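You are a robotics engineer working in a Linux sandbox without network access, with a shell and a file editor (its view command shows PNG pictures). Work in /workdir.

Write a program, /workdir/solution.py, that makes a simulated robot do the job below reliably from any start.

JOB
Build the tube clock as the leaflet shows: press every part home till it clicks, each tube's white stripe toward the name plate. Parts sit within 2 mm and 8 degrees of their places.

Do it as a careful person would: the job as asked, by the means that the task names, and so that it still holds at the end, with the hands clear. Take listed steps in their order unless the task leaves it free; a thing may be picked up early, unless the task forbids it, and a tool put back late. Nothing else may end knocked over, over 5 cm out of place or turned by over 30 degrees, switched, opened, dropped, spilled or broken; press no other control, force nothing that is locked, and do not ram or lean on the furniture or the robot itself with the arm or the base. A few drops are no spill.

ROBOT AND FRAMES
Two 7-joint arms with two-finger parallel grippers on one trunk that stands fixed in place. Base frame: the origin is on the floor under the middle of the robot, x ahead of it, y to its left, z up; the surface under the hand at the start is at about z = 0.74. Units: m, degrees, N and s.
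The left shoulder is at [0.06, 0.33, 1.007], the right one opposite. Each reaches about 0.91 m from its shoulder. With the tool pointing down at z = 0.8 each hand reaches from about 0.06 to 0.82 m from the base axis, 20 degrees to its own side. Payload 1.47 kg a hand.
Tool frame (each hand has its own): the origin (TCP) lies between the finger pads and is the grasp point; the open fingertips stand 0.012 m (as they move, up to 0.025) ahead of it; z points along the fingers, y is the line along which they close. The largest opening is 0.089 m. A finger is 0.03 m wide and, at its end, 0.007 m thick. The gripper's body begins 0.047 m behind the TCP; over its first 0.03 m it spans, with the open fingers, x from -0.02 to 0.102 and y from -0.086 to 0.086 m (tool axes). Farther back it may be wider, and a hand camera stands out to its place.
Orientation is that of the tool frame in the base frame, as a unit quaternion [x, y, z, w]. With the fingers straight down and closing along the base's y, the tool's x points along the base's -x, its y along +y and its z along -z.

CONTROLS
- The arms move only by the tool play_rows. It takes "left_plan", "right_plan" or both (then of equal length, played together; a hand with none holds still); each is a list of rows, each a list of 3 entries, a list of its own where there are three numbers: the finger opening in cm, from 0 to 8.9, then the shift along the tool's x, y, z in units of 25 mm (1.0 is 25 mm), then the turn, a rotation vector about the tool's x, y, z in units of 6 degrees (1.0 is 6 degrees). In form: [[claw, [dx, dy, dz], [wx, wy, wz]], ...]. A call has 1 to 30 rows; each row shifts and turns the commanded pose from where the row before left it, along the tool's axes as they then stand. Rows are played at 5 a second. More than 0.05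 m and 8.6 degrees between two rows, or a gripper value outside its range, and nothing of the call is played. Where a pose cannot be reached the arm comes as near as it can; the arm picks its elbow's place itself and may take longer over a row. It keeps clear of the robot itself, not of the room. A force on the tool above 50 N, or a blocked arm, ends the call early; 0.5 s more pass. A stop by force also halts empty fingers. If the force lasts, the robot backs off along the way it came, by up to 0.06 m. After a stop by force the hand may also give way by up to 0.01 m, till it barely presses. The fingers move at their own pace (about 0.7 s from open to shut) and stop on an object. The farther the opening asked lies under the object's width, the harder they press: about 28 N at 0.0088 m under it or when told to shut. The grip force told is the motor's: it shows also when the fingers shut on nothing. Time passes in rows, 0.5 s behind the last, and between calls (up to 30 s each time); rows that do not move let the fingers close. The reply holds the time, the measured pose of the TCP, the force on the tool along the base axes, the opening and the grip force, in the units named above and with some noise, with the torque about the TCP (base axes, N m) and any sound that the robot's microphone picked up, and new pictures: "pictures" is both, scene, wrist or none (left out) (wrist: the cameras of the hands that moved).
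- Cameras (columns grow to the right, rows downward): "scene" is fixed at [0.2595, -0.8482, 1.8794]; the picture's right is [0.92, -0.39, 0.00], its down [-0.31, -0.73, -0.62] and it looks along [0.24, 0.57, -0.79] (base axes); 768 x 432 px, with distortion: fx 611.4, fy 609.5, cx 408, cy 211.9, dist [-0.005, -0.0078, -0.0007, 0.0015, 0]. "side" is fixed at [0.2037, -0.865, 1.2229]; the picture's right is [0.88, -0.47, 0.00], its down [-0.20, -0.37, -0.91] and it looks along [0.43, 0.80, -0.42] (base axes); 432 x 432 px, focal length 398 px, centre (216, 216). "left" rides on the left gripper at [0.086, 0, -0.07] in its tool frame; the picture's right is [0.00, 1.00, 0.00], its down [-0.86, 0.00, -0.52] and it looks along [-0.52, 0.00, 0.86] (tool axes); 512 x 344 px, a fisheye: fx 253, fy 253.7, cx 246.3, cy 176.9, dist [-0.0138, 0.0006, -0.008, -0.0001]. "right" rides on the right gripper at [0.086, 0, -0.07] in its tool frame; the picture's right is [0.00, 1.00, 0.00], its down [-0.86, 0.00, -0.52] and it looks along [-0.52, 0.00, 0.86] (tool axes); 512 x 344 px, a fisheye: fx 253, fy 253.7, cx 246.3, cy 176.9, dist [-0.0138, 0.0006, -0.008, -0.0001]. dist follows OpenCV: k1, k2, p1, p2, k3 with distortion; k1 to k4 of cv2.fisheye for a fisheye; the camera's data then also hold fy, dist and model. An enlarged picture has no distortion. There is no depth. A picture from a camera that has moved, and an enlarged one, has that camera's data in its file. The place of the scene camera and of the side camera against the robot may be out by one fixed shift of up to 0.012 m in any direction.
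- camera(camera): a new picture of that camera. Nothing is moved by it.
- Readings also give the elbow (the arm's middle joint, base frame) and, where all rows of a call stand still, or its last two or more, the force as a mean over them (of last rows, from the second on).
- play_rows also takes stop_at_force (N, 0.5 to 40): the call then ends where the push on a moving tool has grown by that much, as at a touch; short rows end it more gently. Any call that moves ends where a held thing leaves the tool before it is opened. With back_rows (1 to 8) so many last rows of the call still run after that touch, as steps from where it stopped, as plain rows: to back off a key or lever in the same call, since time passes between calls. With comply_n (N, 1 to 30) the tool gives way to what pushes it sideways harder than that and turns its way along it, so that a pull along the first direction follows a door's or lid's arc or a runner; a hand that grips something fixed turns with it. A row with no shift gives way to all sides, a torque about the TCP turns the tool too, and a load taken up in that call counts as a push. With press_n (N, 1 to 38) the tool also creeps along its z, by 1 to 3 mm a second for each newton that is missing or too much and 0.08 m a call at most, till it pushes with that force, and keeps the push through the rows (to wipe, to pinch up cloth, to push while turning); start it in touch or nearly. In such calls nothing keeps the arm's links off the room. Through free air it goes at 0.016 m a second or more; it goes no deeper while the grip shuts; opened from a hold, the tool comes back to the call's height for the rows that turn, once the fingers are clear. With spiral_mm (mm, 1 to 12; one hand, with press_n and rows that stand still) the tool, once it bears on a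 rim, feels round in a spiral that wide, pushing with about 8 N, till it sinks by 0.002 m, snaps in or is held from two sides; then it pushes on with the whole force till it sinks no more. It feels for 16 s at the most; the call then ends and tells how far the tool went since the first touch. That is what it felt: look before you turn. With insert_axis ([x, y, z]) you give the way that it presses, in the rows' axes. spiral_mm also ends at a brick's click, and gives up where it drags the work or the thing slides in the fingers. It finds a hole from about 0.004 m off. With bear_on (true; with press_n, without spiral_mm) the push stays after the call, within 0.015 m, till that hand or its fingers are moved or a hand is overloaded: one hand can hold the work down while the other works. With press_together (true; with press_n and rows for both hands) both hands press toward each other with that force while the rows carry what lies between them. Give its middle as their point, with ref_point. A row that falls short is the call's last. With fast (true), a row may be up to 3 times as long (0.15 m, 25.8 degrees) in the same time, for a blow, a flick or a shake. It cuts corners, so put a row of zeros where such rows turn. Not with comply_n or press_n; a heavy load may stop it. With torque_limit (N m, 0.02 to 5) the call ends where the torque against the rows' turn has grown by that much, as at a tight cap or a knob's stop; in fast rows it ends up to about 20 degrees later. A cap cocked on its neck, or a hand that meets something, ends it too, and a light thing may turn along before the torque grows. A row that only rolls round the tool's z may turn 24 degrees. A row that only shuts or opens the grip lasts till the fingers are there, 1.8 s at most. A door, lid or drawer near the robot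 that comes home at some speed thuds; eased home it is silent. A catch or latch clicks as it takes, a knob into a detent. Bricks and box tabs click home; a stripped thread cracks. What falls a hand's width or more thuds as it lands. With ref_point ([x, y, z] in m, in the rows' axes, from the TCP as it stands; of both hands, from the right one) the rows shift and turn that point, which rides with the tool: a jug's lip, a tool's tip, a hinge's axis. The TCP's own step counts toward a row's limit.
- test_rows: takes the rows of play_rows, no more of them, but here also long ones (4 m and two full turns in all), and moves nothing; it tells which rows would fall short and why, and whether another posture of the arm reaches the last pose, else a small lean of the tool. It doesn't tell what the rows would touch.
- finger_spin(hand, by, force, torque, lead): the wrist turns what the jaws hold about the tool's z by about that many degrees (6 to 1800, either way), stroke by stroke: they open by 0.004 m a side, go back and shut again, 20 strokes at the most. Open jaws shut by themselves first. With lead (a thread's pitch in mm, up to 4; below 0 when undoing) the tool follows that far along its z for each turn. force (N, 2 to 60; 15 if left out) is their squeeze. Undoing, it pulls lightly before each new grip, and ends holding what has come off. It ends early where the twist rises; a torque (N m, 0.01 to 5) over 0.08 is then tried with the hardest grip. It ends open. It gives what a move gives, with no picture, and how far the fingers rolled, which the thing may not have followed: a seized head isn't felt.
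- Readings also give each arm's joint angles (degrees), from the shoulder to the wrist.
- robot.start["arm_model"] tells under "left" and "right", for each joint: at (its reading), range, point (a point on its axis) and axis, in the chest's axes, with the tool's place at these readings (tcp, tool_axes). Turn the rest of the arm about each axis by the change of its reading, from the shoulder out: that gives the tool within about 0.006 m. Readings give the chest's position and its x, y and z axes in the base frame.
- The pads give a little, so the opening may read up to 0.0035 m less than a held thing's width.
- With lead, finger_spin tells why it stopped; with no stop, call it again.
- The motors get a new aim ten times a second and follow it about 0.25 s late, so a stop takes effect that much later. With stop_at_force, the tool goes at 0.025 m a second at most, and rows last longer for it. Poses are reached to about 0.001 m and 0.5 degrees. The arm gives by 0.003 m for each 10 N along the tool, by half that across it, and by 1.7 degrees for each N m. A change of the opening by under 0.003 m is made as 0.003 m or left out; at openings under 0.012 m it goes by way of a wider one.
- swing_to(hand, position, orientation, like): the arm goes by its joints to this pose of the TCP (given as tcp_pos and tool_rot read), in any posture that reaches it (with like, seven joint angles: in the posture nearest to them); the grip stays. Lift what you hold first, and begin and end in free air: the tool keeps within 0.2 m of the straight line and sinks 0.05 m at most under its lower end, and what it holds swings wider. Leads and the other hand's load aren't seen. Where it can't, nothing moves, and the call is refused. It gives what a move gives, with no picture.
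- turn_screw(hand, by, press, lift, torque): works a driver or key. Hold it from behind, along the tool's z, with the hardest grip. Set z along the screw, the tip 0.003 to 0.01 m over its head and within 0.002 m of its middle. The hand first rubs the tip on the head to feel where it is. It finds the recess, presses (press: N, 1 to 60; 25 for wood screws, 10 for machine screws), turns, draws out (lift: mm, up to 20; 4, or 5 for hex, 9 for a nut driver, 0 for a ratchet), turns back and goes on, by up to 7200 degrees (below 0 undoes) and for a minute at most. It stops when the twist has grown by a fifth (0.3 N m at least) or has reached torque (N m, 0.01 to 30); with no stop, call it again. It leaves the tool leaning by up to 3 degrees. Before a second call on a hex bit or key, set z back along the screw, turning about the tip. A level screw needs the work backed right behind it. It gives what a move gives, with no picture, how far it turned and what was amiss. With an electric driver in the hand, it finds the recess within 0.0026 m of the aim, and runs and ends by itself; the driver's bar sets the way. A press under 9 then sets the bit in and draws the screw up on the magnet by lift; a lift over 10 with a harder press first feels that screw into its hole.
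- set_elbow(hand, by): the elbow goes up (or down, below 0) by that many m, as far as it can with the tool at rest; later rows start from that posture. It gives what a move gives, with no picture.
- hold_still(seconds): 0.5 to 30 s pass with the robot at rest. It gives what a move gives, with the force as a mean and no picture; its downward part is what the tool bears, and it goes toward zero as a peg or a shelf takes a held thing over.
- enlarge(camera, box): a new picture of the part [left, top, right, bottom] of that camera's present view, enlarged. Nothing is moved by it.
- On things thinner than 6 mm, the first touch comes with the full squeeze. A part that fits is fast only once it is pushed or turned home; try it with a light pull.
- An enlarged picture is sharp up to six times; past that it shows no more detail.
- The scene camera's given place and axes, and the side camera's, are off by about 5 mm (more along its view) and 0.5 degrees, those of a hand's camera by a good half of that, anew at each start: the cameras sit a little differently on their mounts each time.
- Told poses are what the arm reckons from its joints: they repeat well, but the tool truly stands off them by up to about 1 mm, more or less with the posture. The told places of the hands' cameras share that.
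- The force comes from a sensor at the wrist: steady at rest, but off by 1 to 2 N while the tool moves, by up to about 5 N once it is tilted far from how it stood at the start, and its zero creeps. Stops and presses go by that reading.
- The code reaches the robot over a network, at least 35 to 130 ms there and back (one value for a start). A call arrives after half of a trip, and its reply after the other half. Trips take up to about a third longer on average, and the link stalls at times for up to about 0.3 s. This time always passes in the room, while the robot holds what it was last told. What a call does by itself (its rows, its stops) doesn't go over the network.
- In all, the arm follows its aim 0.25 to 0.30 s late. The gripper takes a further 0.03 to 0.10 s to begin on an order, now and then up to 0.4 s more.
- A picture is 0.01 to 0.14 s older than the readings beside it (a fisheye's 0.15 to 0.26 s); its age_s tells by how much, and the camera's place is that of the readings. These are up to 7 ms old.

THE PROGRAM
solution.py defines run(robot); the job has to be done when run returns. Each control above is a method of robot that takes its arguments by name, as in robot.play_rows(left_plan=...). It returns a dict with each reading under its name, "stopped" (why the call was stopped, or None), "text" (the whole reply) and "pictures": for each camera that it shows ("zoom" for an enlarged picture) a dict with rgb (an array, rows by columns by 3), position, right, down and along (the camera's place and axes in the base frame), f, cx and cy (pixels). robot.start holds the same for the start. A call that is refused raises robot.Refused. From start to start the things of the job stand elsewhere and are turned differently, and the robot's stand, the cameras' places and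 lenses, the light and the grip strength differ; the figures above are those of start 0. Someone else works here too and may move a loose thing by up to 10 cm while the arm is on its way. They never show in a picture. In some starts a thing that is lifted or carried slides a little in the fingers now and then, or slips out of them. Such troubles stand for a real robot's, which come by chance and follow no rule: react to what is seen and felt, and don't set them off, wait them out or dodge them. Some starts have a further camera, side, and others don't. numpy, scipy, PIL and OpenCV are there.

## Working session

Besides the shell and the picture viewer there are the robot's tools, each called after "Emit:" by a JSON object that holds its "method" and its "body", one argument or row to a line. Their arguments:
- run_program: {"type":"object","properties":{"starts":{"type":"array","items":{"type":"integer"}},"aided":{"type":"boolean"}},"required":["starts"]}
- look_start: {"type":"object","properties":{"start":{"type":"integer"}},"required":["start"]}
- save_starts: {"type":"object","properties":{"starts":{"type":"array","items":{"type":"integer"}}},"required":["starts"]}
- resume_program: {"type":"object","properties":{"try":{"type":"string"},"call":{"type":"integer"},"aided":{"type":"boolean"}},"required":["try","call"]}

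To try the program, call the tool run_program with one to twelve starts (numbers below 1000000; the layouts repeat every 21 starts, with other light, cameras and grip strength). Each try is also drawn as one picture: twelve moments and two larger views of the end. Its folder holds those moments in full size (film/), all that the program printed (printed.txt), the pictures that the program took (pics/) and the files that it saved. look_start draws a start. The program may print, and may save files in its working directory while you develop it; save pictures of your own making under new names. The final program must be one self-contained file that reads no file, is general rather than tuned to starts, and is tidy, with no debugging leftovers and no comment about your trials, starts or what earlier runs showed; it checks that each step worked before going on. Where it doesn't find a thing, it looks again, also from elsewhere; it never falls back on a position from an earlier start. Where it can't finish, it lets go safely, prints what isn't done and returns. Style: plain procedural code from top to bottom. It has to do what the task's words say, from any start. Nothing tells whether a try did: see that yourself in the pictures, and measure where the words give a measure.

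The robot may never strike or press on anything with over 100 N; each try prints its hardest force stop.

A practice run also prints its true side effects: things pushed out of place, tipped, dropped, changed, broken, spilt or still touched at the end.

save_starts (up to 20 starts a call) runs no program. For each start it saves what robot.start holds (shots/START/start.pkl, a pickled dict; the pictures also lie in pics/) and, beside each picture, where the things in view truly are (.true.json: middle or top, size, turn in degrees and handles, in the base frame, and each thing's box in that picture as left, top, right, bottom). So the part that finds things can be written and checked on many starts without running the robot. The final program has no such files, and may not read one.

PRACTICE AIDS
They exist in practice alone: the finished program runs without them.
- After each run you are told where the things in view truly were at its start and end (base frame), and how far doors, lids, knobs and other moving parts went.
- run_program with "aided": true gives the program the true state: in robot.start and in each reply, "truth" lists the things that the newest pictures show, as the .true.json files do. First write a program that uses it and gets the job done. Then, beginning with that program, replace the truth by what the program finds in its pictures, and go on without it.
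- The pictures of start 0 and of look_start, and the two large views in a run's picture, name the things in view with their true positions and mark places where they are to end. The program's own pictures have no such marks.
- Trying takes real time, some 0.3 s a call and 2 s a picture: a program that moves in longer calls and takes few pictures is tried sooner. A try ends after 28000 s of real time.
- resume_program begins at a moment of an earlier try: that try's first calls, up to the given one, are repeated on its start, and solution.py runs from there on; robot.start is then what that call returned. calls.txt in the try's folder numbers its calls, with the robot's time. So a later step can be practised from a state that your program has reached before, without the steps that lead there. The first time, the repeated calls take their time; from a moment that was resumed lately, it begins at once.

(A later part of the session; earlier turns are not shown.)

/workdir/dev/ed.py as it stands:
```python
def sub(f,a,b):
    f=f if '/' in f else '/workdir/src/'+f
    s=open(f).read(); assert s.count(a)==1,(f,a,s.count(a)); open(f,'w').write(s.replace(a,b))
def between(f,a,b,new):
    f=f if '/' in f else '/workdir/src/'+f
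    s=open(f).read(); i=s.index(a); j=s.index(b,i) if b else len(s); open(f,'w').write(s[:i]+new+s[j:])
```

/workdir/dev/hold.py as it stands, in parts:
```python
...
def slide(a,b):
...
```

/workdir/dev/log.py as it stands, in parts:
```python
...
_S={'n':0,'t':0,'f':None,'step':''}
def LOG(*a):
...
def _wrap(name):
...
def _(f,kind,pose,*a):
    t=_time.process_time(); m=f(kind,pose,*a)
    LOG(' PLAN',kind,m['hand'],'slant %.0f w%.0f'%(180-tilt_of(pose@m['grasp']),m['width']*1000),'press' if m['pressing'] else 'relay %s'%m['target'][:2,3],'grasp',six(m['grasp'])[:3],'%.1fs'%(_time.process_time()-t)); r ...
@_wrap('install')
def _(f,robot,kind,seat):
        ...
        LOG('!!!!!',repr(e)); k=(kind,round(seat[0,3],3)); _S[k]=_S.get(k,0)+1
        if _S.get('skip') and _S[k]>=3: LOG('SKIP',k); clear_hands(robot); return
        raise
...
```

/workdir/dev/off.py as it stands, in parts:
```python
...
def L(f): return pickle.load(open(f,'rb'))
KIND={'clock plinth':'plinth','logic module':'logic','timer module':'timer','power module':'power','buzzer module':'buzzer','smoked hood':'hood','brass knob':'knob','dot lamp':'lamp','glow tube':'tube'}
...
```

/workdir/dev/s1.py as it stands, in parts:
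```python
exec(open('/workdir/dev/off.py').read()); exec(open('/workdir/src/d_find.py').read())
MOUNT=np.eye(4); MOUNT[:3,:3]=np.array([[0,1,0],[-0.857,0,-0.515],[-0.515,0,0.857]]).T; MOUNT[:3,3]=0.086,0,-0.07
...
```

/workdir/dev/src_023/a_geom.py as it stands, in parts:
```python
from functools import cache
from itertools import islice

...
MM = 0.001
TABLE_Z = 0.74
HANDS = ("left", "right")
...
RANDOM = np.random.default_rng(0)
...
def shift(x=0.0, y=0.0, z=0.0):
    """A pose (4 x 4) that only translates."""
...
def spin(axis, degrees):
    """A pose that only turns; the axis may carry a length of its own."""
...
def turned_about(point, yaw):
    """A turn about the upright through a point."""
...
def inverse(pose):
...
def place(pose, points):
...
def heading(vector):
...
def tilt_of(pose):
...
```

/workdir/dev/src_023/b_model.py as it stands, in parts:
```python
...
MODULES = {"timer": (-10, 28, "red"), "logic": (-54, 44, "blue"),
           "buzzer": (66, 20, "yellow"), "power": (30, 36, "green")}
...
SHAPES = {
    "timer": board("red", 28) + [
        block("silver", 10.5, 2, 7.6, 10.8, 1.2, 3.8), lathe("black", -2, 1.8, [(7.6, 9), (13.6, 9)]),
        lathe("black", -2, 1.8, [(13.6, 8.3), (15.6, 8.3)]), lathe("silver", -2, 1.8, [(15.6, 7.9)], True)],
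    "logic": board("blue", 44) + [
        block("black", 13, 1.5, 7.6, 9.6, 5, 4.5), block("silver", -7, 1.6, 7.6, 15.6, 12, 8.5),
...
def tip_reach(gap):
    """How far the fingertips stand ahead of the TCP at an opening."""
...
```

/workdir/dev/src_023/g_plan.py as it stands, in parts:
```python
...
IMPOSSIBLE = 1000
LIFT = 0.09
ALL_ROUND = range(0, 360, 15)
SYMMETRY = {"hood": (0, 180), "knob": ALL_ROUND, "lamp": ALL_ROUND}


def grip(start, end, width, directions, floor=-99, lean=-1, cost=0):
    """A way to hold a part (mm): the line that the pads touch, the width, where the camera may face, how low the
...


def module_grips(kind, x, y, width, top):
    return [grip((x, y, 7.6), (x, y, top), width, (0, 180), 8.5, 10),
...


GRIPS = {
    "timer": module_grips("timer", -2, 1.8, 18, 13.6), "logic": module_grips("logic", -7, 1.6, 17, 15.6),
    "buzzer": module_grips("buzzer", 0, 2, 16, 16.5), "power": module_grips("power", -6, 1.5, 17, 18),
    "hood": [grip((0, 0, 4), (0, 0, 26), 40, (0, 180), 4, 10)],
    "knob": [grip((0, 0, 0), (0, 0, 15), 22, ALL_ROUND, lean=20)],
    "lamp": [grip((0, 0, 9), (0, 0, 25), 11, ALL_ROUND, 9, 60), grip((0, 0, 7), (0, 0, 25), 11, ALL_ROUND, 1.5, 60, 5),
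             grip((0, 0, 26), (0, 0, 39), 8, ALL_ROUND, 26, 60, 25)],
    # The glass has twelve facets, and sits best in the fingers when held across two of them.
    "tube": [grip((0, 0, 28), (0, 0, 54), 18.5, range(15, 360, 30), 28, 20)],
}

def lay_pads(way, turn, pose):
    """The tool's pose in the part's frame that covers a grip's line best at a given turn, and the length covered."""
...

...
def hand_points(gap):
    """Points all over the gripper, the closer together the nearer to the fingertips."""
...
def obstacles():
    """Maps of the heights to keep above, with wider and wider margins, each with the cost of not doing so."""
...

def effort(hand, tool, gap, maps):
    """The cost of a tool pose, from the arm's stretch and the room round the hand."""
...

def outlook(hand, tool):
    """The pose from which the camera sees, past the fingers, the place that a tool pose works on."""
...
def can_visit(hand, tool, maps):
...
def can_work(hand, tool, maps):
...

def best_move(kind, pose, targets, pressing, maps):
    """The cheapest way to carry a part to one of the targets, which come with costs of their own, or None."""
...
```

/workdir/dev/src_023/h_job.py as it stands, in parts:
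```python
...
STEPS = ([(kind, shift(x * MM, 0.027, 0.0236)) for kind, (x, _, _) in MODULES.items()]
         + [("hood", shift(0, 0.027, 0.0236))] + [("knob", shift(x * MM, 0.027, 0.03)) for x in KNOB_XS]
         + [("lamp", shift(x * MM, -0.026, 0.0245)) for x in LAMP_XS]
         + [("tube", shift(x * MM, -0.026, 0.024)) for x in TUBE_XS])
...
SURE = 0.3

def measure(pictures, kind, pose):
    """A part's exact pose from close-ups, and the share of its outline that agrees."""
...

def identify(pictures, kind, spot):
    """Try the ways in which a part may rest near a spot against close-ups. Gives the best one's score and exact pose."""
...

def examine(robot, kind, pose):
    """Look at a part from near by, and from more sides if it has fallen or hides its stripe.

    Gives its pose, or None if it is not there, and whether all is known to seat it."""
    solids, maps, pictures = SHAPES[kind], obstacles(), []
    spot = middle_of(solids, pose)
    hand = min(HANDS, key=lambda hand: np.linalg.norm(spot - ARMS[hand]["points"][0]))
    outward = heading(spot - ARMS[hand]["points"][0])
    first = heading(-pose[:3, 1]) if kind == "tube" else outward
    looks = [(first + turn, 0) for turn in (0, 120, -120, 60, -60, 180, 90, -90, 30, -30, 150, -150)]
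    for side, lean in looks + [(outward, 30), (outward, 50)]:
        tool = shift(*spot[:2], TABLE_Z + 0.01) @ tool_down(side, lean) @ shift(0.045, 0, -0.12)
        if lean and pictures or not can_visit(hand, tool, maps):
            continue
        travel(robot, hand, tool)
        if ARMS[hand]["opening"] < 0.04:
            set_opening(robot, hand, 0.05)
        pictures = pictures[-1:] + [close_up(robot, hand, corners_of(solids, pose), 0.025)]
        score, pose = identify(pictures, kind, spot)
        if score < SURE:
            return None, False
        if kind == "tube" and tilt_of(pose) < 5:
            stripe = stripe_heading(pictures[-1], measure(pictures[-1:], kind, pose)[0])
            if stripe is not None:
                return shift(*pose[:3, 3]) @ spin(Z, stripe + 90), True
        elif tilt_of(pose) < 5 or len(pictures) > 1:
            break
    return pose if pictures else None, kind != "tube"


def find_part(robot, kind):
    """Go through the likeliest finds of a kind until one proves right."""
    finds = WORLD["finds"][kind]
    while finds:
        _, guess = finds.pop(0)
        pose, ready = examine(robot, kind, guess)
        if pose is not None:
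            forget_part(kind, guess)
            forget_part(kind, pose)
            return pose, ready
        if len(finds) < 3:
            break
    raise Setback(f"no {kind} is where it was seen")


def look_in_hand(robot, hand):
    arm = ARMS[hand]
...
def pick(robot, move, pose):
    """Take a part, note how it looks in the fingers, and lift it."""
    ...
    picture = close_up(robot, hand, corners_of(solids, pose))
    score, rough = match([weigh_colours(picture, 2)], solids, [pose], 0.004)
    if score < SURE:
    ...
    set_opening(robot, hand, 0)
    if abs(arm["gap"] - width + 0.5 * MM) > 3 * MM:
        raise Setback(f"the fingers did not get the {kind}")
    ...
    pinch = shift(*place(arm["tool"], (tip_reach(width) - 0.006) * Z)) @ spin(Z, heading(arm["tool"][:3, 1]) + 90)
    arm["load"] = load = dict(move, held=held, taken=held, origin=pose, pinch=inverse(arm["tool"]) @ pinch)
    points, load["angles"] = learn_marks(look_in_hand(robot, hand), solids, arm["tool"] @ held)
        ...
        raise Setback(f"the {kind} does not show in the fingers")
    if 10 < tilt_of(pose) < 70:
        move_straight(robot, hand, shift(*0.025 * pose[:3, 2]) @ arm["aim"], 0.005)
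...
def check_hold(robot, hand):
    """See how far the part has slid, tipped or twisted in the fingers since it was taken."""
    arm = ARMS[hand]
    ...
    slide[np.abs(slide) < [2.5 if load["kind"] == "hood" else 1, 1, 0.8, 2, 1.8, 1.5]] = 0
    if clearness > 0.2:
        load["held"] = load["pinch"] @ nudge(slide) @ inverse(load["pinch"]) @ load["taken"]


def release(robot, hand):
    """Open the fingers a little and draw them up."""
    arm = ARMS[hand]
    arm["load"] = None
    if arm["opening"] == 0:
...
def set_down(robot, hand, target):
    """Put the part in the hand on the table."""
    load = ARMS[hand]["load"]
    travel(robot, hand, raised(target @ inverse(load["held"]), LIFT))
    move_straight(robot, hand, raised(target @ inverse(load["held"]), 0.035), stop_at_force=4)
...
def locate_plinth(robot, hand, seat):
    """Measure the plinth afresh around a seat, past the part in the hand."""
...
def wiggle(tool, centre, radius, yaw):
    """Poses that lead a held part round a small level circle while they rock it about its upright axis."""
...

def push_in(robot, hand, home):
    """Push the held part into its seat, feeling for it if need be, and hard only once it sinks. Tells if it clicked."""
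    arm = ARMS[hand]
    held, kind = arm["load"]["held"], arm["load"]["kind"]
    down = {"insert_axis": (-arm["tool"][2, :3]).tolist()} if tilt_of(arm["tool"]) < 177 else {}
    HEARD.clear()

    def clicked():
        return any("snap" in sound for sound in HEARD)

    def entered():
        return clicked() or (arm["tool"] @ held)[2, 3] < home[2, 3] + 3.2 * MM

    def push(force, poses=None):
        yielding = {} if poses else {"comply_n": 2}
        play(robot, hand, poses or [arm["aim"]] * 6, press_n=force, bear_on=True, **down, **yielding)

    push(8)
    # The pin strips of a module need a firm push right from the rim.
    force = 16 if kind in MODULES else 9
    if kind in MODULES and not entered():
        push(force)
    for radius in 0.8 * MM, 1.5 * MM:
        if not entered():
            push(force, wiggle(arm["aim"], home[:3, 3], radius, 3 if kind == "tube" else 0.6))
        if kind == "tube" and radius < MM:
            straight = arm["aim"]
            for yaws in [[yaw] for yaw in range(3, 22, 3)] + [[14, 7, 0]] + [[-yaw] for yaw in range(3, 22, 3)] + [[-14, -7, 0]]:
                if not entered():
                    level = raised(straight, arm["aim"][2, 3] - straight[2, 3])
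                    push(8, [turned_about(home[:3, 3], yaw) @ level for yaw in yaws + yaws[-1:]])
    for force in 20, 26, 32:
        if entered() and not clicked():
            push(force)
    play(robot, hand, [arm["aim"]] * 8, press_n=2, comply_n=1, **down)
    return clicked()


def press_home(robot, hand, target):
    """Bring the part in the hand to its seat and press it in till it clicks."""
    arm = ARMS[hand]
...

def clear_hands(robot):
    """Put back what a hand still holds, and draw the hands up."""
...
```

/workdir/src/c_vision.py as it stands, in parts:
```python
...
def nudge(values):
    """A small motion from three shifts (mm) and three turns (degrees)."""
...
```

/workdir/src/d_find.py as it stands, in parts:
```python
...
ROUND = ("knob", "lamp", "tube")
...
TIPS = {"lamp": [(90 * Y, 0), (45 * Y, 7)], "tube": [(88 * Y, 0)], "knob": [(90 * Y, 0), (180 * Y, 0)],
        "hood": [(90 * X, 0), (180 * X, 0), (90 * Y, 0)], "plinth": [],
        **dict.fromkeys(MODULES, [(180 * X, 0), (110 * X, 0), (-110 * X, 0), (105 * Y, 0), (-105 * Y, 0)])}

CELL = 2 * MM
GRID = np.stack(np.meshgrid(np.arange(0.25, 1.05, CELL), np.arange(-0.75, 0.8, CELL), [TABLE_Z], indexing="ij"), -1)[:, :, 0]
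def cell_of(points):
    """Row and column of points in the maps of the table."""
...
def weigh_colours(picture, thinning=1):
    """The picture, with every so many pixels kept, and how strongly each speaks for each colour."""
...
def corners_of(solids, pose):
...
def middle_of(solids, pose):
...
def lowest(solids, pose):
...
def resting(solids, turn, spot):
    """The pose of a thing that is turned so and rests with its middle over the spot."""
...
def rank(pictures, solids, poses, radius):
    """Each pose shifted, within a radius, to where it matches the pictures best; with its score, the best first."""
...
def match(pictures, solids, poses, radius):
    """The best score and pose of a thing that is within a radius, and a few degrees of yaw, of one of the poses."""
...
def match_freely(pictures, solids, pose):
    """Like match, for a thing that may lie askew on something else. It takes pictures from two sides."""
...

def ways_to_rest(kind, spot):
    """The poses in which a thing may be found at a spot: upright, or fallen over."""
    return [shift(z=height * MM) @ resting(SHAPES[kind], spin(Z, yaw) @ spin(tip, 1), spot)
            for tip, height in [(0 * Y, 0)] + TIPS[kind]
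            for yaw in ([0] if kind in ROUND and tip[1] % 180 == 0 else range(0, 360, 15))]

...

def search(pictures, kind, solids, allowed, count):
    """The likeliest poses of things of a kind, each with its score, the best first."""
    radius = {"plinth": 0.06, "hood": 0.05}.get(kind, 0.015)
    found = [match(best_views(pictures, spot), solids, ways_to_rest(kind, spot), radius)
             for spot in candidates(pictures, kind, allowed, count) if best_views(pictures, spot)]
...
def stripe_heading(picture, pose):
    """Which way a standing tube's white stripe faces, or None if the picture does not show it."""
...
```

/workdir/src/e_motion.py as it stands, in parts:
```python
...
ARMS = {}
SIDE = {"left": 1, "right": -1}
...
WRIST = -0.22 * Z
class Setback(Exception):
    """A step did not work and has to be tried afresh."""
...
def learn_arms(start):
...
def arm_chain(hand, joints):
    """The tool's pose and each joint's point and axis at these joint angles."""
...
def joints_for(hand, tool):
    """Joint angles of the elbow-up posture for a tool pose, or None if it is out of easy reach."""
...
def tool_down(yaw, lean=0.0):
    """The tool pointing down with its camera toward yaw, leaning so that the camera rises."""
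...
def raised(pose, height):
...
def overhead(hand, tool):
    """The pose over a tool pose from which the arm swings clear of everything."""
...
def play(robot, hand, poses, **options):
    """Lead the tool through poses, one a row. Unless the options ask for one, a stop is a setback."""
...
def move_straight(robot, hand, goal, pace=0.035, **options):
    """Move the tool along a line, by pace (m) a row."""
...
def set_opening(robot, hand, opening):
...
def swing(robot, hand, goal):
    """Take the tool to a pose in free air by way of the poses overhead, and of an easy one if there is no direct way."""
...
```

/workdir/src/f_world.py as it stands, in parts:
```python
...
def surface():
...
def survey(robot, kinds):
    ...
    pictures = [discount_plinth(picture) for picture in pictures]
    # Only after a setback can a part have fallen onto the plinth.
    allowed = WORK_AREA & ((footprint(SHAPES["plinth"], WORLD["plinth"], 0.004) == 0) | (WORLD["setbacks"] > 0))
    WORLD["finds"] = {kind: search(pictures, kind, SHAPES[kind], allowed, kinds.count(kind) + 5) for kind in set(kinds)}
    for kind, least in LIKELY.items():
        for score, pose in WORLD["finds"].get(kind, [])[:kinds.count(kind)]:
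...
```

```bash
cd /workdir; python3 - <<'E'
exec(open('dev/ed.py').read())
between('g_plan.py','def grip(','def module_grips','''def grip(start, end, width, directions, floor=-99, lean=-1, cost=0, roll=0):
    """A way to hold a part (mm): the line that the pads touch, the width, where the camera may face, how low the
    fingertips may go, the lean up to which it can be pressed home like that, how little the grip is liked, and
    how far it is rolled about the part's length."""
    return {"line": np.linspace(start, end, 12) * MM, "width": width * MM, "floor": floor * MM, "lean": lean,
            "turns": [spin(X, roll) @ spin(Z, direction) for direction in directions], "cost": cost,
            "margin": (5 if start[2] == end[2] else 2) * MM}


''')
sub('g_plan.py','''    "hood": [grip((0, 0, 4), (0, 0, 26), 40, (0, 180), 4, 10)],
''','''    "hood": [grip((0, 0, 4), (0, 0, 26), 40, (0, 180), 4, 10)]
    + [grip((x, 0, 2), (x, 0, 26), 40, (0, 180), cost=30) for x in (-70, 70)]
    + [grip((x, -20, 13), (x, 20, 13), 26.3, (0, 180), cost=30, roll=90) for x in (-80, 80)],
''')
sub('g_plan.py','''range(15, 360, 30), 28, 20)],''','''range(15, 360, 30), 28, 20),
             grip((0, 0, 28), (0, 0, 54), 18.5, (0, 180), 28, cost=3)],''')
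between('g_plan.py','def lay_pads','@cache','''def lay_pads(way, turn, pose, ground):
    """The tool's pose in the part's frame that covers a grip's line best at a given turn, and the length covered."""
    tip, outside = tip_reach(way["width"]), way["width"] / 2 + 0.013
    across, deep = np.meshgrid(np.linspace(-12, 12, 9) * MM, np.arange(-8, 25, 0.5) * MM)
    origins = way["line"].mean(0) - place(turn, np.stack([across.ravel(), 0 * deep.ravel(), tip - deep.ravel()], 1))
    corners = origins[:, None] + place(turn, list(product((-0.015, 0.015), (-outside, outside), (tip, tip - 0.03))))
    clear = (corners[..., 2].min(1) > way["floor"]) & (place(pose, corners)[..., 2].min(1) > ground + 1.5 * MM)
    line = (way["line"] - origins[:, None]) @ turn[:3, :3]
    inside = np.minimum(0.015 - np.abs(line[..., 0]), 0.015 - np.abs(line[..., 2] - tip + 0.015))
    cover = clear * np.clip(inside / way["margin"], 0, 1).mean(1) * np.linalg.norm(way["line"][-1] - way["line"][0])
    best = np.argmax(cover - 0.05 * np.abs(across.ravel()) - 0.001 * deep.ravel())
    return shift(*origins[best]) @ turn, cover[best]


def grasps(kind, pose, pressing):
    """The ways to take a part where it rests, each as cost, tool pose in the part's frame and width."""
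    ground, found = max(TABLE_Z, lowest(SHAPES[kind], pose)), []
    if ground > TABLE_Z + 0.018:
        ground = max(ground, TABLE_Z + SOCKET_HEIGHT)
    for way in GRIPS[kind]:
        for start in way["turns"]:
            askew = abs((pose @ start)[2, 1])
            for lean in range(-180, 180, 5) if askew < (0.2 if pressing else 0.6) else []:
                turn = start @ tool_down(0, lean)
                slant = 180 - tilt_of(pose @ turn)
                if slant < 58 and not (pressing and abs(lean) > way["lean"]):
                    grasp, cover = lay_pads(way, turn, pose, ground)
                    if cover > 2 * MM:
                        cost = way["cost"] + 0.3 * slant + 50 * askew + 0.4 * abs(lean) * pressing + 0.06 / cover
                        found.append((cost, grasp, way["width"]))
    return sorted(found, key=lambda entry: entry[0])


''')
sub('g_plan.py','LIFT = 0.09\n','LIFT = 0.09\nSOCKET_HEIGHT = 0.0305\n')
sub('a_geom.py','import islice','import islice, product')
between('g_plan.py','def effort(','def outlook','''def clearance(points, heights):
    return np.min(points[:, 2] - heights[cell_of(points)])


def effort(hand, tool, gap, maps):
    """The cost of a tool pose, from the arm's stretch and the room round the hand."""
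    stretch = np.linalg.norm(place(tool, WRIST) - ARMS[hand]["points"][0])
    if not 0.27 < stretch < 0.725:
        return IMPOSSIBLE
    points = place(tool, hand_points(gap))
    cells = cell_of(points)
    crowding = sum(cost for cost, heights in maps if (heights[cells] > points[:, 2]).any())
    return crowding + 20 * abs(stretch - 0.5) + 300 * max(0, stretch - 0.68, 0.35 - stretch)


''')
between('g_plan.py','def best_move',None,'''def attitude(kind, pose, grasp, aim):
    """How a part is let go at the origin, for each of the aims: "seat", "upright", "quarter turn" and "as it lies"."""
    if aim == "seat":
        return np.eye(4)
    tool = grasp if aim == "upright" else pose @ grasp
    lean, back = heading([-tool[2, 2], tool[2, 0]]), 0
    if aim == "quarter turn":
        back = np.copysign(90, lean)
    elif aim == "upright" and tilt_of(pose) > 45 and kind in SQUAT:
        back = np.clip(lean, -25, 25)
    return resting(SHAPES[kind], tool @ spin(Y, -back) @ inverse(grasp), np.zeros(3))


def best_move(kind, pose, aim, places, maps):
    """The cheapest way to carry a part to one of the places, which come with costs of their own, or None."""
    least, move = IMPOSSIBLE, None
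    for cost, grasp, width in grasps(kind, pose, aim == "seat") if places else []:
        turn = attitude(kind, pose, grasp, aim)
        if aim == "quarter turn":
            cost += 5000 * middle_of(SHAPES[kind], turn)[2]
        for hand in HANDS if cost < least else []:
            # After setbacks chance has a say, so that the same way is not tried over and over.
            taking = cost + effort(hand, pose @ grasp, width + 0.012, maps) + 6 * WORLD["setbacks"] * RANDOM.random()
            if taking >= least:
                continue
            totals = np.array([taking + extra + effort(hand, at @ turn @ grasp, width + 0.006, maps) for extra, at in places])
            if totals.min() >= least or not can_work(hand, pose @ grasp, maps):
                continue
            for k in totals.argsort()[:6]:
                target = places[k][1] @ turn
                if totals[k] < least and can_work(hand, target @ grasp, maps):
                    least = totals[k] - 1
                    move = {"hand": hand, "kind": kind, "grasp": grasp, "width": width, "target": target, "aim": aim}
    return move


def free_places(kind, pose, seat, maps):
    """Roomy places on the table for a part to wait at, handy for the arm nearest to its seat, each with its cost."""
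    room = CELL * cv2.distanceTransform((maps[0][1] <= np.float32(TABLE_Z)).astype(np.uint8), cv2.DIST_L2, 3)
    needed = max(0.03, np.linalg.norm(np.ptp(corners_of(SHAPES[kind], np.eye(4)), axis=0)) / 2)
    shoulder = min((arm["points"][0] for arm in ARMS.values()), key=lambda point: np.linalg.norm(point - seat[:3, 3]))
    stretch = np.linalg.norm((GRID - shoulder)[..., :2], axis=-1)
    cost = (500 * np.maximum(0, needed + 0.05 - room) + 400 * np.maximum(0, np.abs(stretch - 0.5) - 0.1)
            + 20 * np.linalg.norm(GRID - pose[:3, 3], axis=-1))
    cost[(room < needed) | (GRID[..., 0] < 0.37 + needed) | ~WORK_AREA] = IMPOSSIBLE
    spots = []
    while len(spots) < 5 and cost.min() < IMPOSSIBLE:
        spots.append((cost.min(), GRID[np.unravel_index(cost.argmin(), cost.shape)]))
        cost[np.linalg.norm(GRID - spots[-1][1], axis=-1) < 0.12] = IMPOSSIBLE
    return [(cost, shift(*spot) @ spin(Z, yaw)) for cost, spot in spots for yaw in range(0, 360, 30)]


def plan_move(kind, pose, seat, ready):
    """The next move for a part: to its seat if it is ready and that can be done, else to a better place on the table."""
    maps = obstacles()
    seats = [(0, seat @ spin(Z, yaw)) for yaw in SYMMETRY.get(kind, (0,))] if ready else []
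    waiting, lying = free_places(kind, pose, seat, maps), resting(SHAPES[kind], pose, np.zeros(3))
    for aim, places in ("seat", seats), ("upright", waiting), ("quarter turn", waiting if tilt_of(pose) > 45 else []):
        move = best_move(kind, pose, aim, places, maps)
        if not move and places and tilt_of(pose) > 70:
            onward = (entry for entry in waiting[::2] if best_move(kind, entry[1] @ lying, aim, places[::2] , maps))
            move = best_move(kind, pose, "as it lies", list(islice(onward, 6)), maps)
        if move:
            return move
    raise Setback(f"there is no way to take the {kind}")


''')
sub('g_plan.py','''SYMMETRY = {''','''# These parts settle upright by themselves when they are let go at a tilt.
SQUAT = (*MODULES, "knob")
SYMMETRY = {''')
E
python3 - <<'E'
import sys; sys.argv=['x']
for f in ('a_geom','b_model','c_vision','d_find','e_motion'): exec(open(f'/workdir/src/{f}.py').read())
t=tool_down(0,30); print(heading([-t[2,2],t[2,0]])); u=t@spin(Y,-20); print(heading([-u[2,2],u[2,0]]))
E
```

```text
29.999999999999996
9.999999999999996
```

```bash
cd /workdir; python3 - <<'E'
exec(open('dev/ed.py').read())
sub('g_plan.py','''        if aim == "quarter turn":
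            cost += 5000 * middle_of(SHAPES[kind], turn)[2]
        for hand in HANDS if cost < least else []:''','''        slant = 180 - tilt_of(turn @ grasp)
        if aim == "quarter turn":
            cost += 5000 * middle_of(SHAPES[kind], turn)[2]
        if aim != "seat":
            cost += 0.005 * slant ** 2
        for hand in HANDS if cost < least and slant < 62 else []:''')
sub('g_plan.py','waiting[::2] if best_move(kind, entry[1] @ lying, aim, places[::2] , maps)','waiting if best_move(kind, entry[1] @ lying, aim, places, maps)')

between('h_job.py','def identify','def examine','''def weigh_close_up(picture):
    return discount_plinth(weigh_colours(picture, 2))


def identify(pictures, kind, spot):
    """Try the ways in which a part may rest near a spot against close-ups. Gives the best one's score and exact pose."""
    solids, weighed, found = SHAPES[kind], [weigh_close_up(picture) for picture in pictures], []
    ways = ways_to_rest(kind, spot)
    for _, rough in rank(weighed, solids, ways, 0.015)[:8]:
        score, rough = match(weighed, solids, [rough], 0.0046)
        found.append((score, *measure(pictures, kind, rough)))
    score, pose, _ = max(found, key=lambda entry: entry[0] + entry[2])
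    if len(pictures) > 1 and WORLD["setbacks"]:
        for _, rough in rank(weighed[-1:], solids, ways, 0.015)[:8]:
            free_score, free_pose = match_freely(weighed, solids, rough)
            if free_score - 0.3 > score:
                score, pose = free_score - 0.3, free_pose
    return score, pose


def stands(kind, pose):
    """Whether a part stands upright on the table."""
    return tilt_of(pose) < 1 and abs(pose[2, 3] - TABLE_Z) < MM


''')
between('h_job.py','def examine','def find_part','''def examine(robot, kind, pose):
    """Look at a part from near by, and from more sides after a setback or if it has fallen or hides its stripe.

    Gives its pose, or None if it is not there, and whether all is known to seat it."""
    solids, maps, pictures = SHAPES[kind], obstacles(), []
    spot = surface()[cell_of(middle_of(solids, pose))]
    hand = min(HANDS, key=lambda hand: np.linalg.norm(spot - ARMS[hand]["points"][0]))
    outward = heading(spot - ARMS[hand]["points"][0])
    first = heading(-pose[:3, 1]) if kind == "tube" else outward
    looks = [(first + turn, 0) for turn in (0, 120, -120, 60, -60, 180, 90, -90, 30, -30, 150, -150)]
    for side, lean in looks + [(outward, 30), (outward, 50)]:
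        height = max(spot[2] + 0.01, corners_of(solids, pose)[:, 2].max() - 0.055)
        tool = shift(*spot[:2], height) @ tool_down(side, lean) @ shift(0.045, 0, -0.12)
        if lean and pictures or not can_visit(hand, tool, maps):
            continue
        travel(robot, hand, tool)
        if ARMS[hand]["opening"] < 0.04:
            set_opening(robot, hand, 0.05)
        pictures = pictures[-1:] + [close_up(robot, hand, corners_of(solids, pose), 0.025)]
        score, pose = identify(pictures, kind, spot)
        if score < SURE:
            return None, False
        if len(pictures) < 2 and (WORLD["setbacks"] or not stands(kind, pose)):
            continue
        if kind != "tube" or not stands(kind, pose):
            break
        for picture in pictures:
            stripe = stripe_heading(picture, measure([picture], kind, pose)[0])
            if stripe is not None:
                return shift(*pose[:3, 3]) @ spin(Z, stripe + 90), True
    return pose if pictures else None, kind == "lamp" or kind != "tube" and stands(kind, pose)


''')
between('h_job.py','def find_part','def look_in_hand','''def find_part(robot, kind):
    """Go through the likeliest finds of a kind until one proves right."""
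    finds = WORLD["finds"][kind]
    while len(finds) > (0 if WORLD["setbacks"] else 2):
        _, guess = finds.pop(0)
        pose, ready = examine(robot, kind, guess)
        if pose is not None:
            forget_part(kind, guess)
            forget_part(kind, pose)
            return pose, ready
    raise Setback(f"no {kind} is where it was seen")


''')
sub('h_job.py','''match([weigh_colours(picture, 2)], solids, [pose], 0.004)''','''match([weigh_close_up(picture)], solids, [pose], 0.004)''')
sub('h_job.py','''    if abs(arm["gap"] - width + 0.5 * MM) > 3 * MM:''','''    if abs(arm["gap"] - width + 0.5 * MM) > (3 * MM if move["aim"] == "seat" else min(9 * MM, 0.5 * width)):''')
sub('h_job.py','''dict(move, held=held, taken=held, origin=pose, pinch=inverse(arm["tool"]) @ pinch)''','''dict(move, width=arm["gap"], held=held, taken=held, origin=pose, clicked=False,
                              pinch=inverse(arm["tool"]) @ pinch)''')
sub('h_job.py','''    if 10 < tilt_of(pose) < 70:''','''    if kind in ("lamp", "tube") and 10 < tilt_of(pose) < 70:''')
sub('h_job.py','''    """See how far the part has slid, tipped or twisted in the fingers since it was taken."""''','''    """Follow how the part has slid, tipped or twisted in the fingers since it was taken. Gives how far it sank (mm)."""''')
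sub('h_job.py','''    if clearness > 0.2:
        load["held"] = load["pinch"] @ nudge(slide) @ inverse(load["pinch"]) @ load["taken"]
''','''    slide *= clearness > 0.2
    load["held"] = load["pinch"] @ nudge(slide) @ inverse(load["pinch"]) @ load["taken"]
    return -slide[2]


def carry(robot, hand, goal):
    """Take the part in the hand to a tool pose: straight and just over what is on the table, or else by a swing."""
    arm, joints, path = ARMS[hand], joints_for(hand, goal), []
    if joints is None:
        raise Setback("a pose is out of reach")
    way, turning = (goal - arm["aim"])[:3, 3], joints - arm["joints"]
    for share in np.linspace(0, 1, int(max(np.linalg.norm(way) / 0.03, np.abs(turning).sum() / 7)) + 2):
        path.append(arm_chain(hand, arm["joints"] + share * turning)[0])
        path[-1][:3, 3] = arm["aim"][:3, 3] + share * way
    points = np.r_[hand_points(0.05), corners_of(SHAPES[arm["load"]["kind"]], arm["load"]["held"])]
    heights = obstacles()[-1][1]
    rise = max(0, 0.02 - min(clearance(place(pose, points), heights) for pose in path))
    path = [raised(pose, rise) for pose in path]
    if rise > 0.045 or any(joints_for(hand, pose) is None for pose in path[::3]):
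        travel(robot, hand, goal)
    else:
        play(robot, hand, path + [goal])
''')
sub('h_job.py','''    travel(robot, hand, raised(target @ inverse(load["held"]), LIFT))''','''    carry(robot, hand, raised(target @ inverse(load["held"]), LIFT))''')
between('h_job.py','def push_in',None,'''def push_in(robot, hand, home):
    """Push the held part into its seat till it clicks, feeling for it if need be, and hard only once it sinks."""
    arm = ARMS[hand]
    load, centre = arm["load"], home[:3, 3]
    down = {"insert_axis": (-arm["tool"][2, :3]).tolist()} if tilt_of(arm["tool"]) < 177 else {}

    def entered():
        return load["clicked"] or (arm["tool"] @ load["held"])[2, 3] < centre[2] + 3.2 * MM

    def push(force, poses=None):
        yielding = {} if poses else {"comply_n": 2}
        play(robot, hand, poses or [arm["aim"]] * 6, press_n=force, bear_on=True, **down, **yielding)

    def feel_for_key():
        """Turn a tube either way till the flat of its base drops into the socket."""
        straight = arm["aim"]
        for way in 1, -1:
            for yaws in [[yaw] * 2 for yaw in range(3, 22, 3)] + [[14, 7, 0, 0]]:
                if not entered():
                    level = raised(straight, arm["aim"][2, 3] - straight[2, 3])
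                    push(8, [turned_about(centre, way * yaw) @ level for yaw in yaws])

    push(8)
    # The pin strips of a module need a firm push right from the rim.
    force = 16 if load["kind"] in MODULES else 9
    if load["kind"] in MODULES and not entered():
        push(force)
    for radius in 0.8 * MM, 1.5 * MM:
        if not entered():
            push(force, wiggle(arm["aim"], centre, radius, 3 if load["kind"] == "tube" else 0.6))
        if load["kind"] == "tube" and radius < MM:
            feel_for_key()
    for force in 20, 26, 32:
        if entered() and not load["clicked"]:
            push(force)
    play(robot, hand, [arm["aim"]] * 8, press_n=2, comply_n=1, **down)


def press_home(robot, hand, target):
    """Bring the part in the hand to its seat and press it in till it clicks."""
    arm = ARMS[hand]
    load, seat = arm["load"], inverse(WORLD["plinth"]) @ target
    view = outlook(hand, shift(*0.02 * WORLD["plinth"][:3, 1]) @ target @ inverse(load["held"]))
    carry(robot, hand, view)
    for _ in range(3):
        locate_plinth(robot, hand, seat)
        home = WORLD["plinth"] @ seat
        for height in LIFT, 0.04:
            move_straight(robot, hand, raised(home @ inverse(load["held"]), height))
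        if check_hold(robot, hand) > 2.5 and load["kind"] in MODULES:
            raise Setback(f"the {load['kind']} has slid too far in the fingers to be pressed")
        for height, pace in (0.025, 0.008), (0.015 if load["kind"] == "knob" else 0.01, 0.005):
            move_straight(robot, hand, raised(home @ inverse(load["held"]), height), pace, stop_at_force=5)
        push_in(robot, hand, home)
        if load["clicked"]:
            return release(robot, hand)
        move_straight(robot, hand, raised(arm["aim"], 0.015), 0.005)
        move_straight(robot, hand, raised(arm["aim"], LIFT - 0.02))
        move_straight(robot, hand, view)
    raise Setback(f"the {load['kind']} did not click in")


def install(robot, kind, seat):
    """Find a part, move it on till it can be taken properly, and seat it."""
    pose, ready = find_part(robot, kind)
    # A part that keeps giving trouble where it is goes to a free place first.
    ready = ready and WORLD["setbacks"] < 3
    for _ in range(6):
        move = plan_move(kind, pose, WORLD["plinth"] @ seat, ready)
        pick(robot, move, pose)
        if move["aim"] == "seat":
            return press_home(robot, move["hand"], move["target"])
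        set_down(robot, move["hand"], move["target"])
        pose, ready = examine(robot, kind, move["target"])
        if pose is None:
            break
    raise Setback(f"the {kind} did not come within reach")


def release_all(robot):
    """Put back what a hand still holds, and draw the hands up."""
    for hand, arm in ARMS.items():
        if arm["load"] and not arm["load"]["clicked"] and arm["gap"] > 4 * MM:
            arm["load"]["width"] = arm["gap"]
            move_straight(robot, hand, raised(arm["aim"], max(0, TABLE_Z + 0.13 - arm["aim"][2, 3])), 0.02)
            set_down(robot, hand, arm["load"]["origin"])
        elif arm["load"] or arm["aim"][2, 3] < TABLE_Z + 0.11:
            release(robot, hand)


def steps_left():
    return STEPS[len(WORLD["seated"]):]


def run(robot):
    learn_arms(robot.start)
    while steps_left() and WORLD["setbacks"] < 8:
        try:
            release_all(robot)
            survey(robot, [kind for kind, _ in steps_left()])
            for kind, seat in steps_left():
                install(robot, kind, seat)
                WORLD["setbacks"] = 0
        except (Setback, robot.Refused) as trouble:
            print("Setback:", trouble)
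            WORLD["setbacks"] += 1
    for _ in range(3):
        try:
            release_all(robot)
            for hand in HANDS:
                park(robot, hand)
        except (Setback, robot.Refused) as trouble:
            print("Setback:", trouble)
    print("Not done: " + ", ".join(kind for kind, _ in steps_left()) if steps_left() else "The clock is built.")
''')
sub('h_job.py','release_all(robot):','clear_hands(robot):')
s=open('src/h_job.py').read().replace('release_all','clear_hands'); open('src/h_job.py','w').write(s)
sub('h_job.py','''    """Open the fingers a little and draw them up."""
    arm = ARMS[hand]
''','''    """Open the fingers a little and draw them up. A part that has clicked counts as seated from here on."""
    arm = ARMS[hand]
    if arm["load"] and arm["load"]["clicked"]:
        WORLD["seated"].append(steps_left()[0])
''')
sub('h_job.py','''def steps_left():
    return STEPS[len(WORLD["seated"]):]


''','')
sub('h_job.py','''def measure(''','''def steps_left():
    return STEPS[len(WORLD["seated"]):]


def measure(''')
E
grep -n "snap" runs/02*/log.txt | grep -v PUSH | head
```

```text
(no output)
```

```bash
cd /workdir; python3 - <<'E'
exec(open('dev/ed.py').read())
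sub('/workdir/dev/log.py',"""'press' if m['pressing'] else 'relay %s'%m['target'][:2,3]""","""m['aim']+('' if m['aim']=='seat' else ' %s tilt %.0f'%(m['target'][:2,3],tilt_of(m['target'])))""")
sub('/workdir/dev/log.py',"clear_hands(robot); return","clear_hands(robot); WORLD['seated'].append((kind,seat)); return")
E
cat >> dev/log.py <<'E'
@_wrap('travel')
def _(f,robot,hand,goal):
    import sys
    if sys._getframe(2).f_code.co_name=='carry': LOG('  SWUNG',_S['step'])
    return f(robot,hand,goal)
E
cat > dev/all.py <<'E'
exec(open('/workdir/dev/off.py').read())
for f in ('d_find','e_motion','f_world','g_plan','h_job'): exec(open(f'/workdir/src/{f}.py').read())
import json,re
def P(f):
    z=L(f); z['layers']=cv2.split(cv2.GaussianBlur(z['rgb'].astype(np.float32),(0,0),0.8)); return z
def truth0(n):
    T=json.load(open(glob.glob(f'/workdir/shots/{n%21}/pics/*scene*.true.json')[0]))
    return T['things'] if isinstance(T,dict) else T
E
cat > dev/w1.py <<'E'
exec(open('/workdir/dev/all.py').read())
COUNT={'hood':1,'timer':1,'logic':1,'buzzer':1,'power':1,'knob':2,'lamp':2,'tube':6}
def one(d):
    T=truth0(int(d.split('start')[1])); V=[weigh_colours(P(f)) for f in sorted(glob.glob(d+'/*wide.pkl'))[:8]]
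    WORLD.update(plinth=L(sorted(glob.glob(d+'/*examin*'))[0])['plinth'],seated=[])
    V=[discount_plinth(v) for v in V]; out=d; t0=time.time()
    for kind,n in COUNT.items():
        s=''
        for sc,Q in search(V,kind,SHAPES[kind],WORK_AREA,n+5)[:n+2]:
            m=middle_of(SHAPES[kind],Q); t=min(T,key=lambda t:np.hypot(*(m[:2]-t['centre'][:2]))); dd=np.hypot(*(m[:2]-t['centre'][:2]))*1000
            s+=' %.2f%s%s'%(sc,'+' if KIND[t['name']]==kind and dd<15 else 'P' if m[2]>0.765 and kind!='tube' else KIND[t['name']][:2] if dd<25 else '?','t' if tilt_of(Q)>5 else '')
        out+=' |'+kind[:3]+s
    return out+' %.0fs'%(time.time()-t0)
from multiprocessing import Pool
for r in Pool(6).map(one,sys.argv[1:]): print(r)
E
nproc; OMP_NUM_THREADS=1 python3 dev/w1.py runs/023_start* runs/020_start{2,10,15,18}
```

```text
2
runs/023_start1 |hoo 0.69+ 0.57+ -0.42? |tim 0.23+ -0.20?t -0.86bu |log 0.43+ -0.61ti -0.68tu |buz -0.04knt -0.14knt -0.28+ |pow 0.16+ -0.54?t -0.55kn |kno 0.50+ 0.35+ 0.28po 0.04but |lam -0.02+ -0.02+ -0.85tut -0.87ti |tub 0.94+ 0.69+ 0.63+ 0.62+ 0.61+ 0.52+ -0.11lo -0.73bu 100s
runs/023_start12 |hoo 1.19+ 1.17+ -0.66? |tim 0.30+ -0.21lo -0.22?t |log 0.66+ -0.47ti -0.56tu |buz -0.16knt -0.21knt -0.29pot |pow 0.39+ -0.52kn -0.53kn |kno 0.57+ 0.52+ 0.30po -0.04but |lam -0.07+ -0.39+ -0.93tut -1.04tut |tub 0.96+ 0.92+ 0.88+ 0.82+ 0.77+ 0.63+ -0.43lo -0.82but 96s
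runs/023_start13 |hoo 1.37+ 1.21+ 0.23P |tim -0.13+ -0.19?t -0.43lo |log 0.33+ -0.40Pt -0.53tit |buz -0.14knt -0.14knt -0.33+ |pow 0.24+ -0.39kn -0.54kn |kno 0.36+ 0.33+ 0.14but -0.09po |lam -0.15+ -0.19+ -0.72ti -0.83tu |tub 0.85+ 0.82+ 0.81+ 0.78+ 0.76+ 0.56+ -0.27ti -0.54lo 97s
runs/023_start4 |hoo 1.26+ 1.14+ -0.40? |tim 0.08+ -0.19?t -0.44lo |log 0.68+ 0.64+ -0.60ti |buz -0.17knt -0.26pot -0.35knt |pow 0.12+ -0.60kn -0.66bu |kno 0.50+ 0.20+ 0.19po 0.08but |lam -0.17+ -0.18+ -0.73tut -0.87tut |tub 0.88+ 0.83+ 0.69+ 0.62+ 0.59+ 0.38+ -0.61lo -0.67ti 97s
runs/023_start7 |hoo 1.24+ 1.22+ 0.26P |tim 0.20+ -0.31?t -0.79bu |log 0.73+ 0.71+ -0.63ti |buz -0.15knt -0.16knt -0.30pot |pow 0.08+ -0.47kn -0.48kn |kno 0.65+ 0.61+ 0.15po -0.33but |lam -0.10+ -0.39+ -0.96tut -0.97tut |tub 0.79+ 0.76+ 0.75+ 0.66+ 0.62+ 0.49+ -0.55lo -0.69ti 98s
runs/023_start9 |hoo 1.26+ 1.00+ -0.07Pt |tim 0.22+ -0.17?t -0.85but |log 0.78+ 0.77+ -0.64ti |buz 0.03+ -0.11knt -0.21knt |pow 0.40+ -0.42bu -0.47kn |kno 0.51+ 0.47+ 0.21po 0.01but |lam 0.11+ 0.01+ -0.84tut -0.86tut |tub 0.97+ 0.88+ 0.81+ 0.78+ 0.74+ 0.72+ -0.57lo -0.59ti 101s
runs/020_start2 |hoo 1.04+ 0.98+t -0.72? |tim 0.38+ -0.18?t -0.26lo |log 0.75+ 0.63+ -0.51ti |buz -0.07knt -0.13knt -0.22pot |pow 0.46+ -0.46kn -0.46kn |kno 0.76+ 0.65+ 0.24po -0.01but |lam -0.02+ -0.07+ -0.93tit -1.00tu |tub 1.03+ 0.95+ 0.95+ 0.89+ 0.87+ 0.74+ -0.52lo -0.69ti 62s
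runs/020_start10 |hoo 0.73+ 0.71+ -0.35P |tim 0.25+ -0.19?t -0.79bu |log 0.60+ -0.57ti -0.77bu |buz -0.09knt -0.19knt -0.22pot |pow 0.36+ -0.47kn -0.51kn |kno 0.62+ 0.60+ 0.29po 0.10but |lam 0.06+ -0.03+ -0.66Pt -0.67tut |tub 1.04+ 0.89+ 0.86+ 0.73+ 0.69+ 0.66+ -0.44lot -0.68bu 60s
runs/020_start15 |hoo 0.73+ 0.57+ -0.54? |tim 0.23+ -0.27?t -0.68lat |log 0.62+ -0.59ti -0.69tu |buz -0.17knt -0.19knt -0.30pot |pow 0.19+ -0.44kn -0.54kn |kno 0.65+ 0.59+ 0.32po -0.06but |lam 0.05+ -0.09+t -0.99tut -0.99tut |tub 0.92+ 0.79+ 0.77+ 0.74+ 0.70+ 0.56+ -0.62lo -0.63ti 58s
runs/020_start18 |hoo 1.33+ 1.29+ -0.68? |tim -0.09+ -0.21?t -0.90bu |log 0.67+ -0.62tu -0.70tu |buz -0.15knt -0.26pot -0.26knt |pow 0.09+ -0.49kn -0.53bu |kno 0.67+ 0.56+ 0.16po -0.01but |lam -0.22+ -0.85Pt -0.98but -1.01tut |tub 0.94+ 0.65+ 0.50+ 0.49+ 0.37+ 0.22+ -0.52lo -0.74ti 60s
```

```bash
cd /workdir; cat > dev/w2.py <<'E'
exec(open('/workdir/dev/all.py').read())
KS=['timer','logic','buzzer','power','knob','lamp','tube']
def one(a):
    f,xy=a; z=P(f); WORLD.update(plinth=z['plinth'],seated=z['seated']); w=[weigh_close_up(z)]; out=f[9:-4].ljust(26)
    for k in KS:
        sc,Q=match(w,SHAPES[k],ways_to_rest(k,np.r_[xy,TABLE_Z]),0.015); out+=' %s %5.2f%s'%(k[:3],sc,'t' if tilt_of(Q)>5 else ' ')
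    return out
jobs=[]
for d in sys.argv[1:]:
    seen=set()
    for l in open(d+'/log.txt'):
        m=re.search(r'ident ([-\d.]+) #(\d+) \[ *([-\d.]+) +([-\d.]+)',l)
        if m and float(m[1])>0.3:
            f=glob.glob(d+'/%03d_*'%int(m[2]))[0]; k=f.split('_')[-1]
            if k not in seen and 'hood' not in k: seen.add(k); jobs.append((f,np.array([float(m[3]),float(m[4])])/1000))
from multiprocessing import Pool
for r in sorted(Pool(2).map(one,jobs),key=lambda r:r[:26].split('_')[-1].strip()): print(r)
E
time OMP_NUM_THREADS=1 python3 dev/w2.py runs/023_start{1,4,12}
```

```text
start1/053_examin_buzzer   tim -0.18t log -0.63t buz  1.19  pow -0.19  kno -0.24t lam  0.12t tub -0.63 
start4/039_examin_buzzer   tim -0.17t log -0.62t buz  1.30  pow -0.24t kno -0.77t lam -0.00t tub -0.64t
start12/025_examin_buzzer  tim -0.07t log -0.54t buz  1.32  pow -0.25t kno -0.70t lam  0.04t tub -0.61t
start1/068_examin_knob     tim -1.11  log -1.09  buz  0.14t pow -0.11t kno  1.67  lam -1.03t tub -0.65 
start4/060_examin_knob     tim -1.12  log -1.11  buz  0.02t pow -0.16  kno  1.62  lam -1.15  tub -0.64 
start12/050_examin_knob    tim -1.10  log -1.08  buz -0.05t pow -0.14  kno  1.60  lam -0.99t tub -0.63 
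start1/078_examin_lamp     tim -0.54t log -0.78t buz -0.41t pow -0.81  kno -1.15  lam  1.47  tub -0.88 
start4/070_examin_lamp     tim -0.54t log -0.86t buz -0.46  pow -0.82  kno -1.15  lam  1.29  tub -0.53t
start12/060_examin_lamp    tim -0.54t log -0.82t buz -0.42  pow -0.81  kno -1.15  lam  1.42  tub -0.87 
start1/024_examin_logic    tim -0.28  log  1.27  buz -0.95  pow -1.08  kno -1.21  lam -0.92t tub -0.27 
start4/030_examin_logic    tim -0.29  log  1.25  buz -0.99  pow -1.12  kno -1.35  lam -0.98  tub -0.45 
start12/020_examin_logic   tim -0.32  log  1.31  buz -1.08  pow -1.19  kno -1.15  lam -1.08t tub -0.28 
start1/058_examin_power    tim -0.91t log -0.94  buz  0.09t pow  1.47  kno -0.56  lam -0.84t tub -0.80 
start4/044_examin_power    tim -1.06t log -0.85  buz  0.13t pow  1.29  kno -0.98  lam -0.87t tub -0.89 
start12/030_examin_power   tim -0.86t log -0.81  buz -0.10t pow  1.30  kno -0.83  lam -0.90t tub -0.68 
start1/015_examin_timer    tim  1.23  log -0.53  buz -1.02  pow -0.93  kno -1.19  lam -1.09t tub -0.63 
start4/015_examin_timer    tim  1.27  log -0.45  buz -1.01  pow -0.99  kno -1.32  lam -0.86t tub -0.62 
start12/015_examin_timer   tim  1.18  log -0.45  buz -0.93  pow -1.05  kno -1.33  lam -0.89  tub -0.67 
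start1/088_examin_tube     tim -0.20  log -0.44  buz -0.39t pow -0.83t kno -1.15t lam -0.55t tub  1.31 
start4/080_examin_tube     tim  0.07t log -0.49t buz  0.10t pow -0.64t kno -1.09t lam -0.33t tub  1.34 
start12/070_examin_tube    tim -0.16  log -0.33  buz -0.97  pow -1.01  kno -1.22  lam -1.04t tub  1.47 
real	0m16.088s
user	0m27.645s
sys	0m0.245s
```

```bash
cd /workdir; python3 - <<'E'
exec(open('dev/ed.py').read())
sub('d_find.py','''def ways_to_rest(kind, spot):
    """The poses in which a thing may be found at a spot: upright, or fallen over."""''','''def ways_to_rest(kind, spot, fallen):
    """The poses in which a thing may be found at a spot: upright and, if asked for, fallen over."""''')
sub('d_find.py','[(0 * Y, 0)] + TIPS[kind]\n','[(0 * Y, 0)] + (TIPS[kind] if fallen else [])\n')
sub('d_find.py',' "plinth": [],\n','\n')
sub('d_find.py','def search(pictures, kind, solids, allowed, count):','def search(pictures, kind, solids, allowed, count, fallen=False):')
sub('d_find.py','ways_to_rest(kind, spot), radius)','ways_to_rest(kind, spot, fallen), radius)')
sub('h_job.py','ways_to_rest(kind, spot)','ways_to_rest(kind, spot, True)')
between('f_world.py','''    # Only after a setback can''','''    for kind, least in LIKELY''','''    # After a setback any part may have fallen over, or onto the plinth.
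    troubled = WORLD["setbacks"] > 0
    allowed = WORK_AREA & ((footprint(SHAPES["plinth"], WORLD["plinth"], 0.004) == 0) | troubled)
    WORLD["finds"] = {kind: search(pictures, kind, SHAPES[kind], allowed, kinds.count(kind) + 5, troubled or kind == "lamp")
                      for kind in dict.fromkeys(kinds)}
''')
E
cat > dev/drop.py <<'E'


_D={'done':set(),'rng':None}
STEPS[:]=STEPS[:8]+STEPS[9:10]
MODES=['table']
def _truth(robot,kind,near=None):
    T=robot.camera(camera='scene').get('truth') or []
    return ['(%.3f,%.3f z%.0f t%.0f y%.0f)'%(*t['centre'][:2],1000*(t['foot_top_z'][0]-TABLE_Z),t['tilt'],t['yaw']) for t in T if KIND.get(t['name'])==kind and (kind not in ROUND or t['tilt']>3 or kind=='knob')]
@_wrap('set_down')
def _(f,robot,hand,target):
    k=ARMS[hand]['load']['kind']; f(robot,hand,target); LOG('  TRUE after set_down',*_truth(robot,k))
@_wrap('press_home')
def _(f,robot,hand,target):
    n=len(WORLD['seated']); A=ARMS[hand]; kind=A['load']['kind']
    if n in _D['done']: return f(robot,hand,target)
    _D['done'].add(n)
    rng=_D['rng']=_D['rng'] or np.random.default_rng(int(abs(robot.start['left_tcp_pos'][0]+robot.start['pictures']['scene']['f'])*1e4))
    mode=rng.choice(MODES if kind!='hood' else ['table'])
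    if kind in('lamp','tube'): mode='low'
    maps=obstacles()
    for _ in range(200):
        if mode in('table','low'):
            pl=free_places('hood' if kind=='hood' else 'tube',shift(0.6,0.3*SIDE[hand],0.74),shift(0.6,0.3*SIDE[hand],0.74),maps); p=pl[12*rng.integers(min(2,len(pl)//12))][1][:3,3]
            out=heading(p-A['points'][0])
            goal=shift(*p[:2],0.89 if kind!='hood' else 0.9)@tool_down(out,rng.uniform(70,105))@spin(Z,rng.choice([0,90,-90,150,-150]) if kind!='hood' else rng.choice([90,-90]))
            if mode=='low': goal=shift(*p[:2],0.81)@tool_down(out,25)
        else:
            if mode=='plinth': p=place(WORLD['plinth'],[rng.uniform(-0.12,0.12),rng.uniform(-0.05,0.05),0])
            else: c=GRID[(np.abs(WORLD['fixed']-0.015)<1e-4)&WORK_AREA&(GRID[...,0]<0.8)]; p=c[rng.integers(len(c))]
            goal=shift(*p[:2],0.87)@tool_down(heading(p-A['points'][0]),rng.uniform(0,25))
        if joints_for(hand,goal) is not None and joints_for(hand,overhead(hand,goal)) is not None: break
    else: LOG('no drop pose'); return f(robot,hand,target)
    travel(robot,hand,goal); A['load']=None; set_opening(robot,hand,0.06); robot.hold_still(seconds=2)
    move_straight(robot,hand,raised(A['aim'],0.12))
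    LOG('DROP',kind,mode,p[:2],*_truth(robot,kind))
    raise Setback('dropped on purpose')
E
dev/build.sh log skip judge drop
```

```text
1506 solution.py
```

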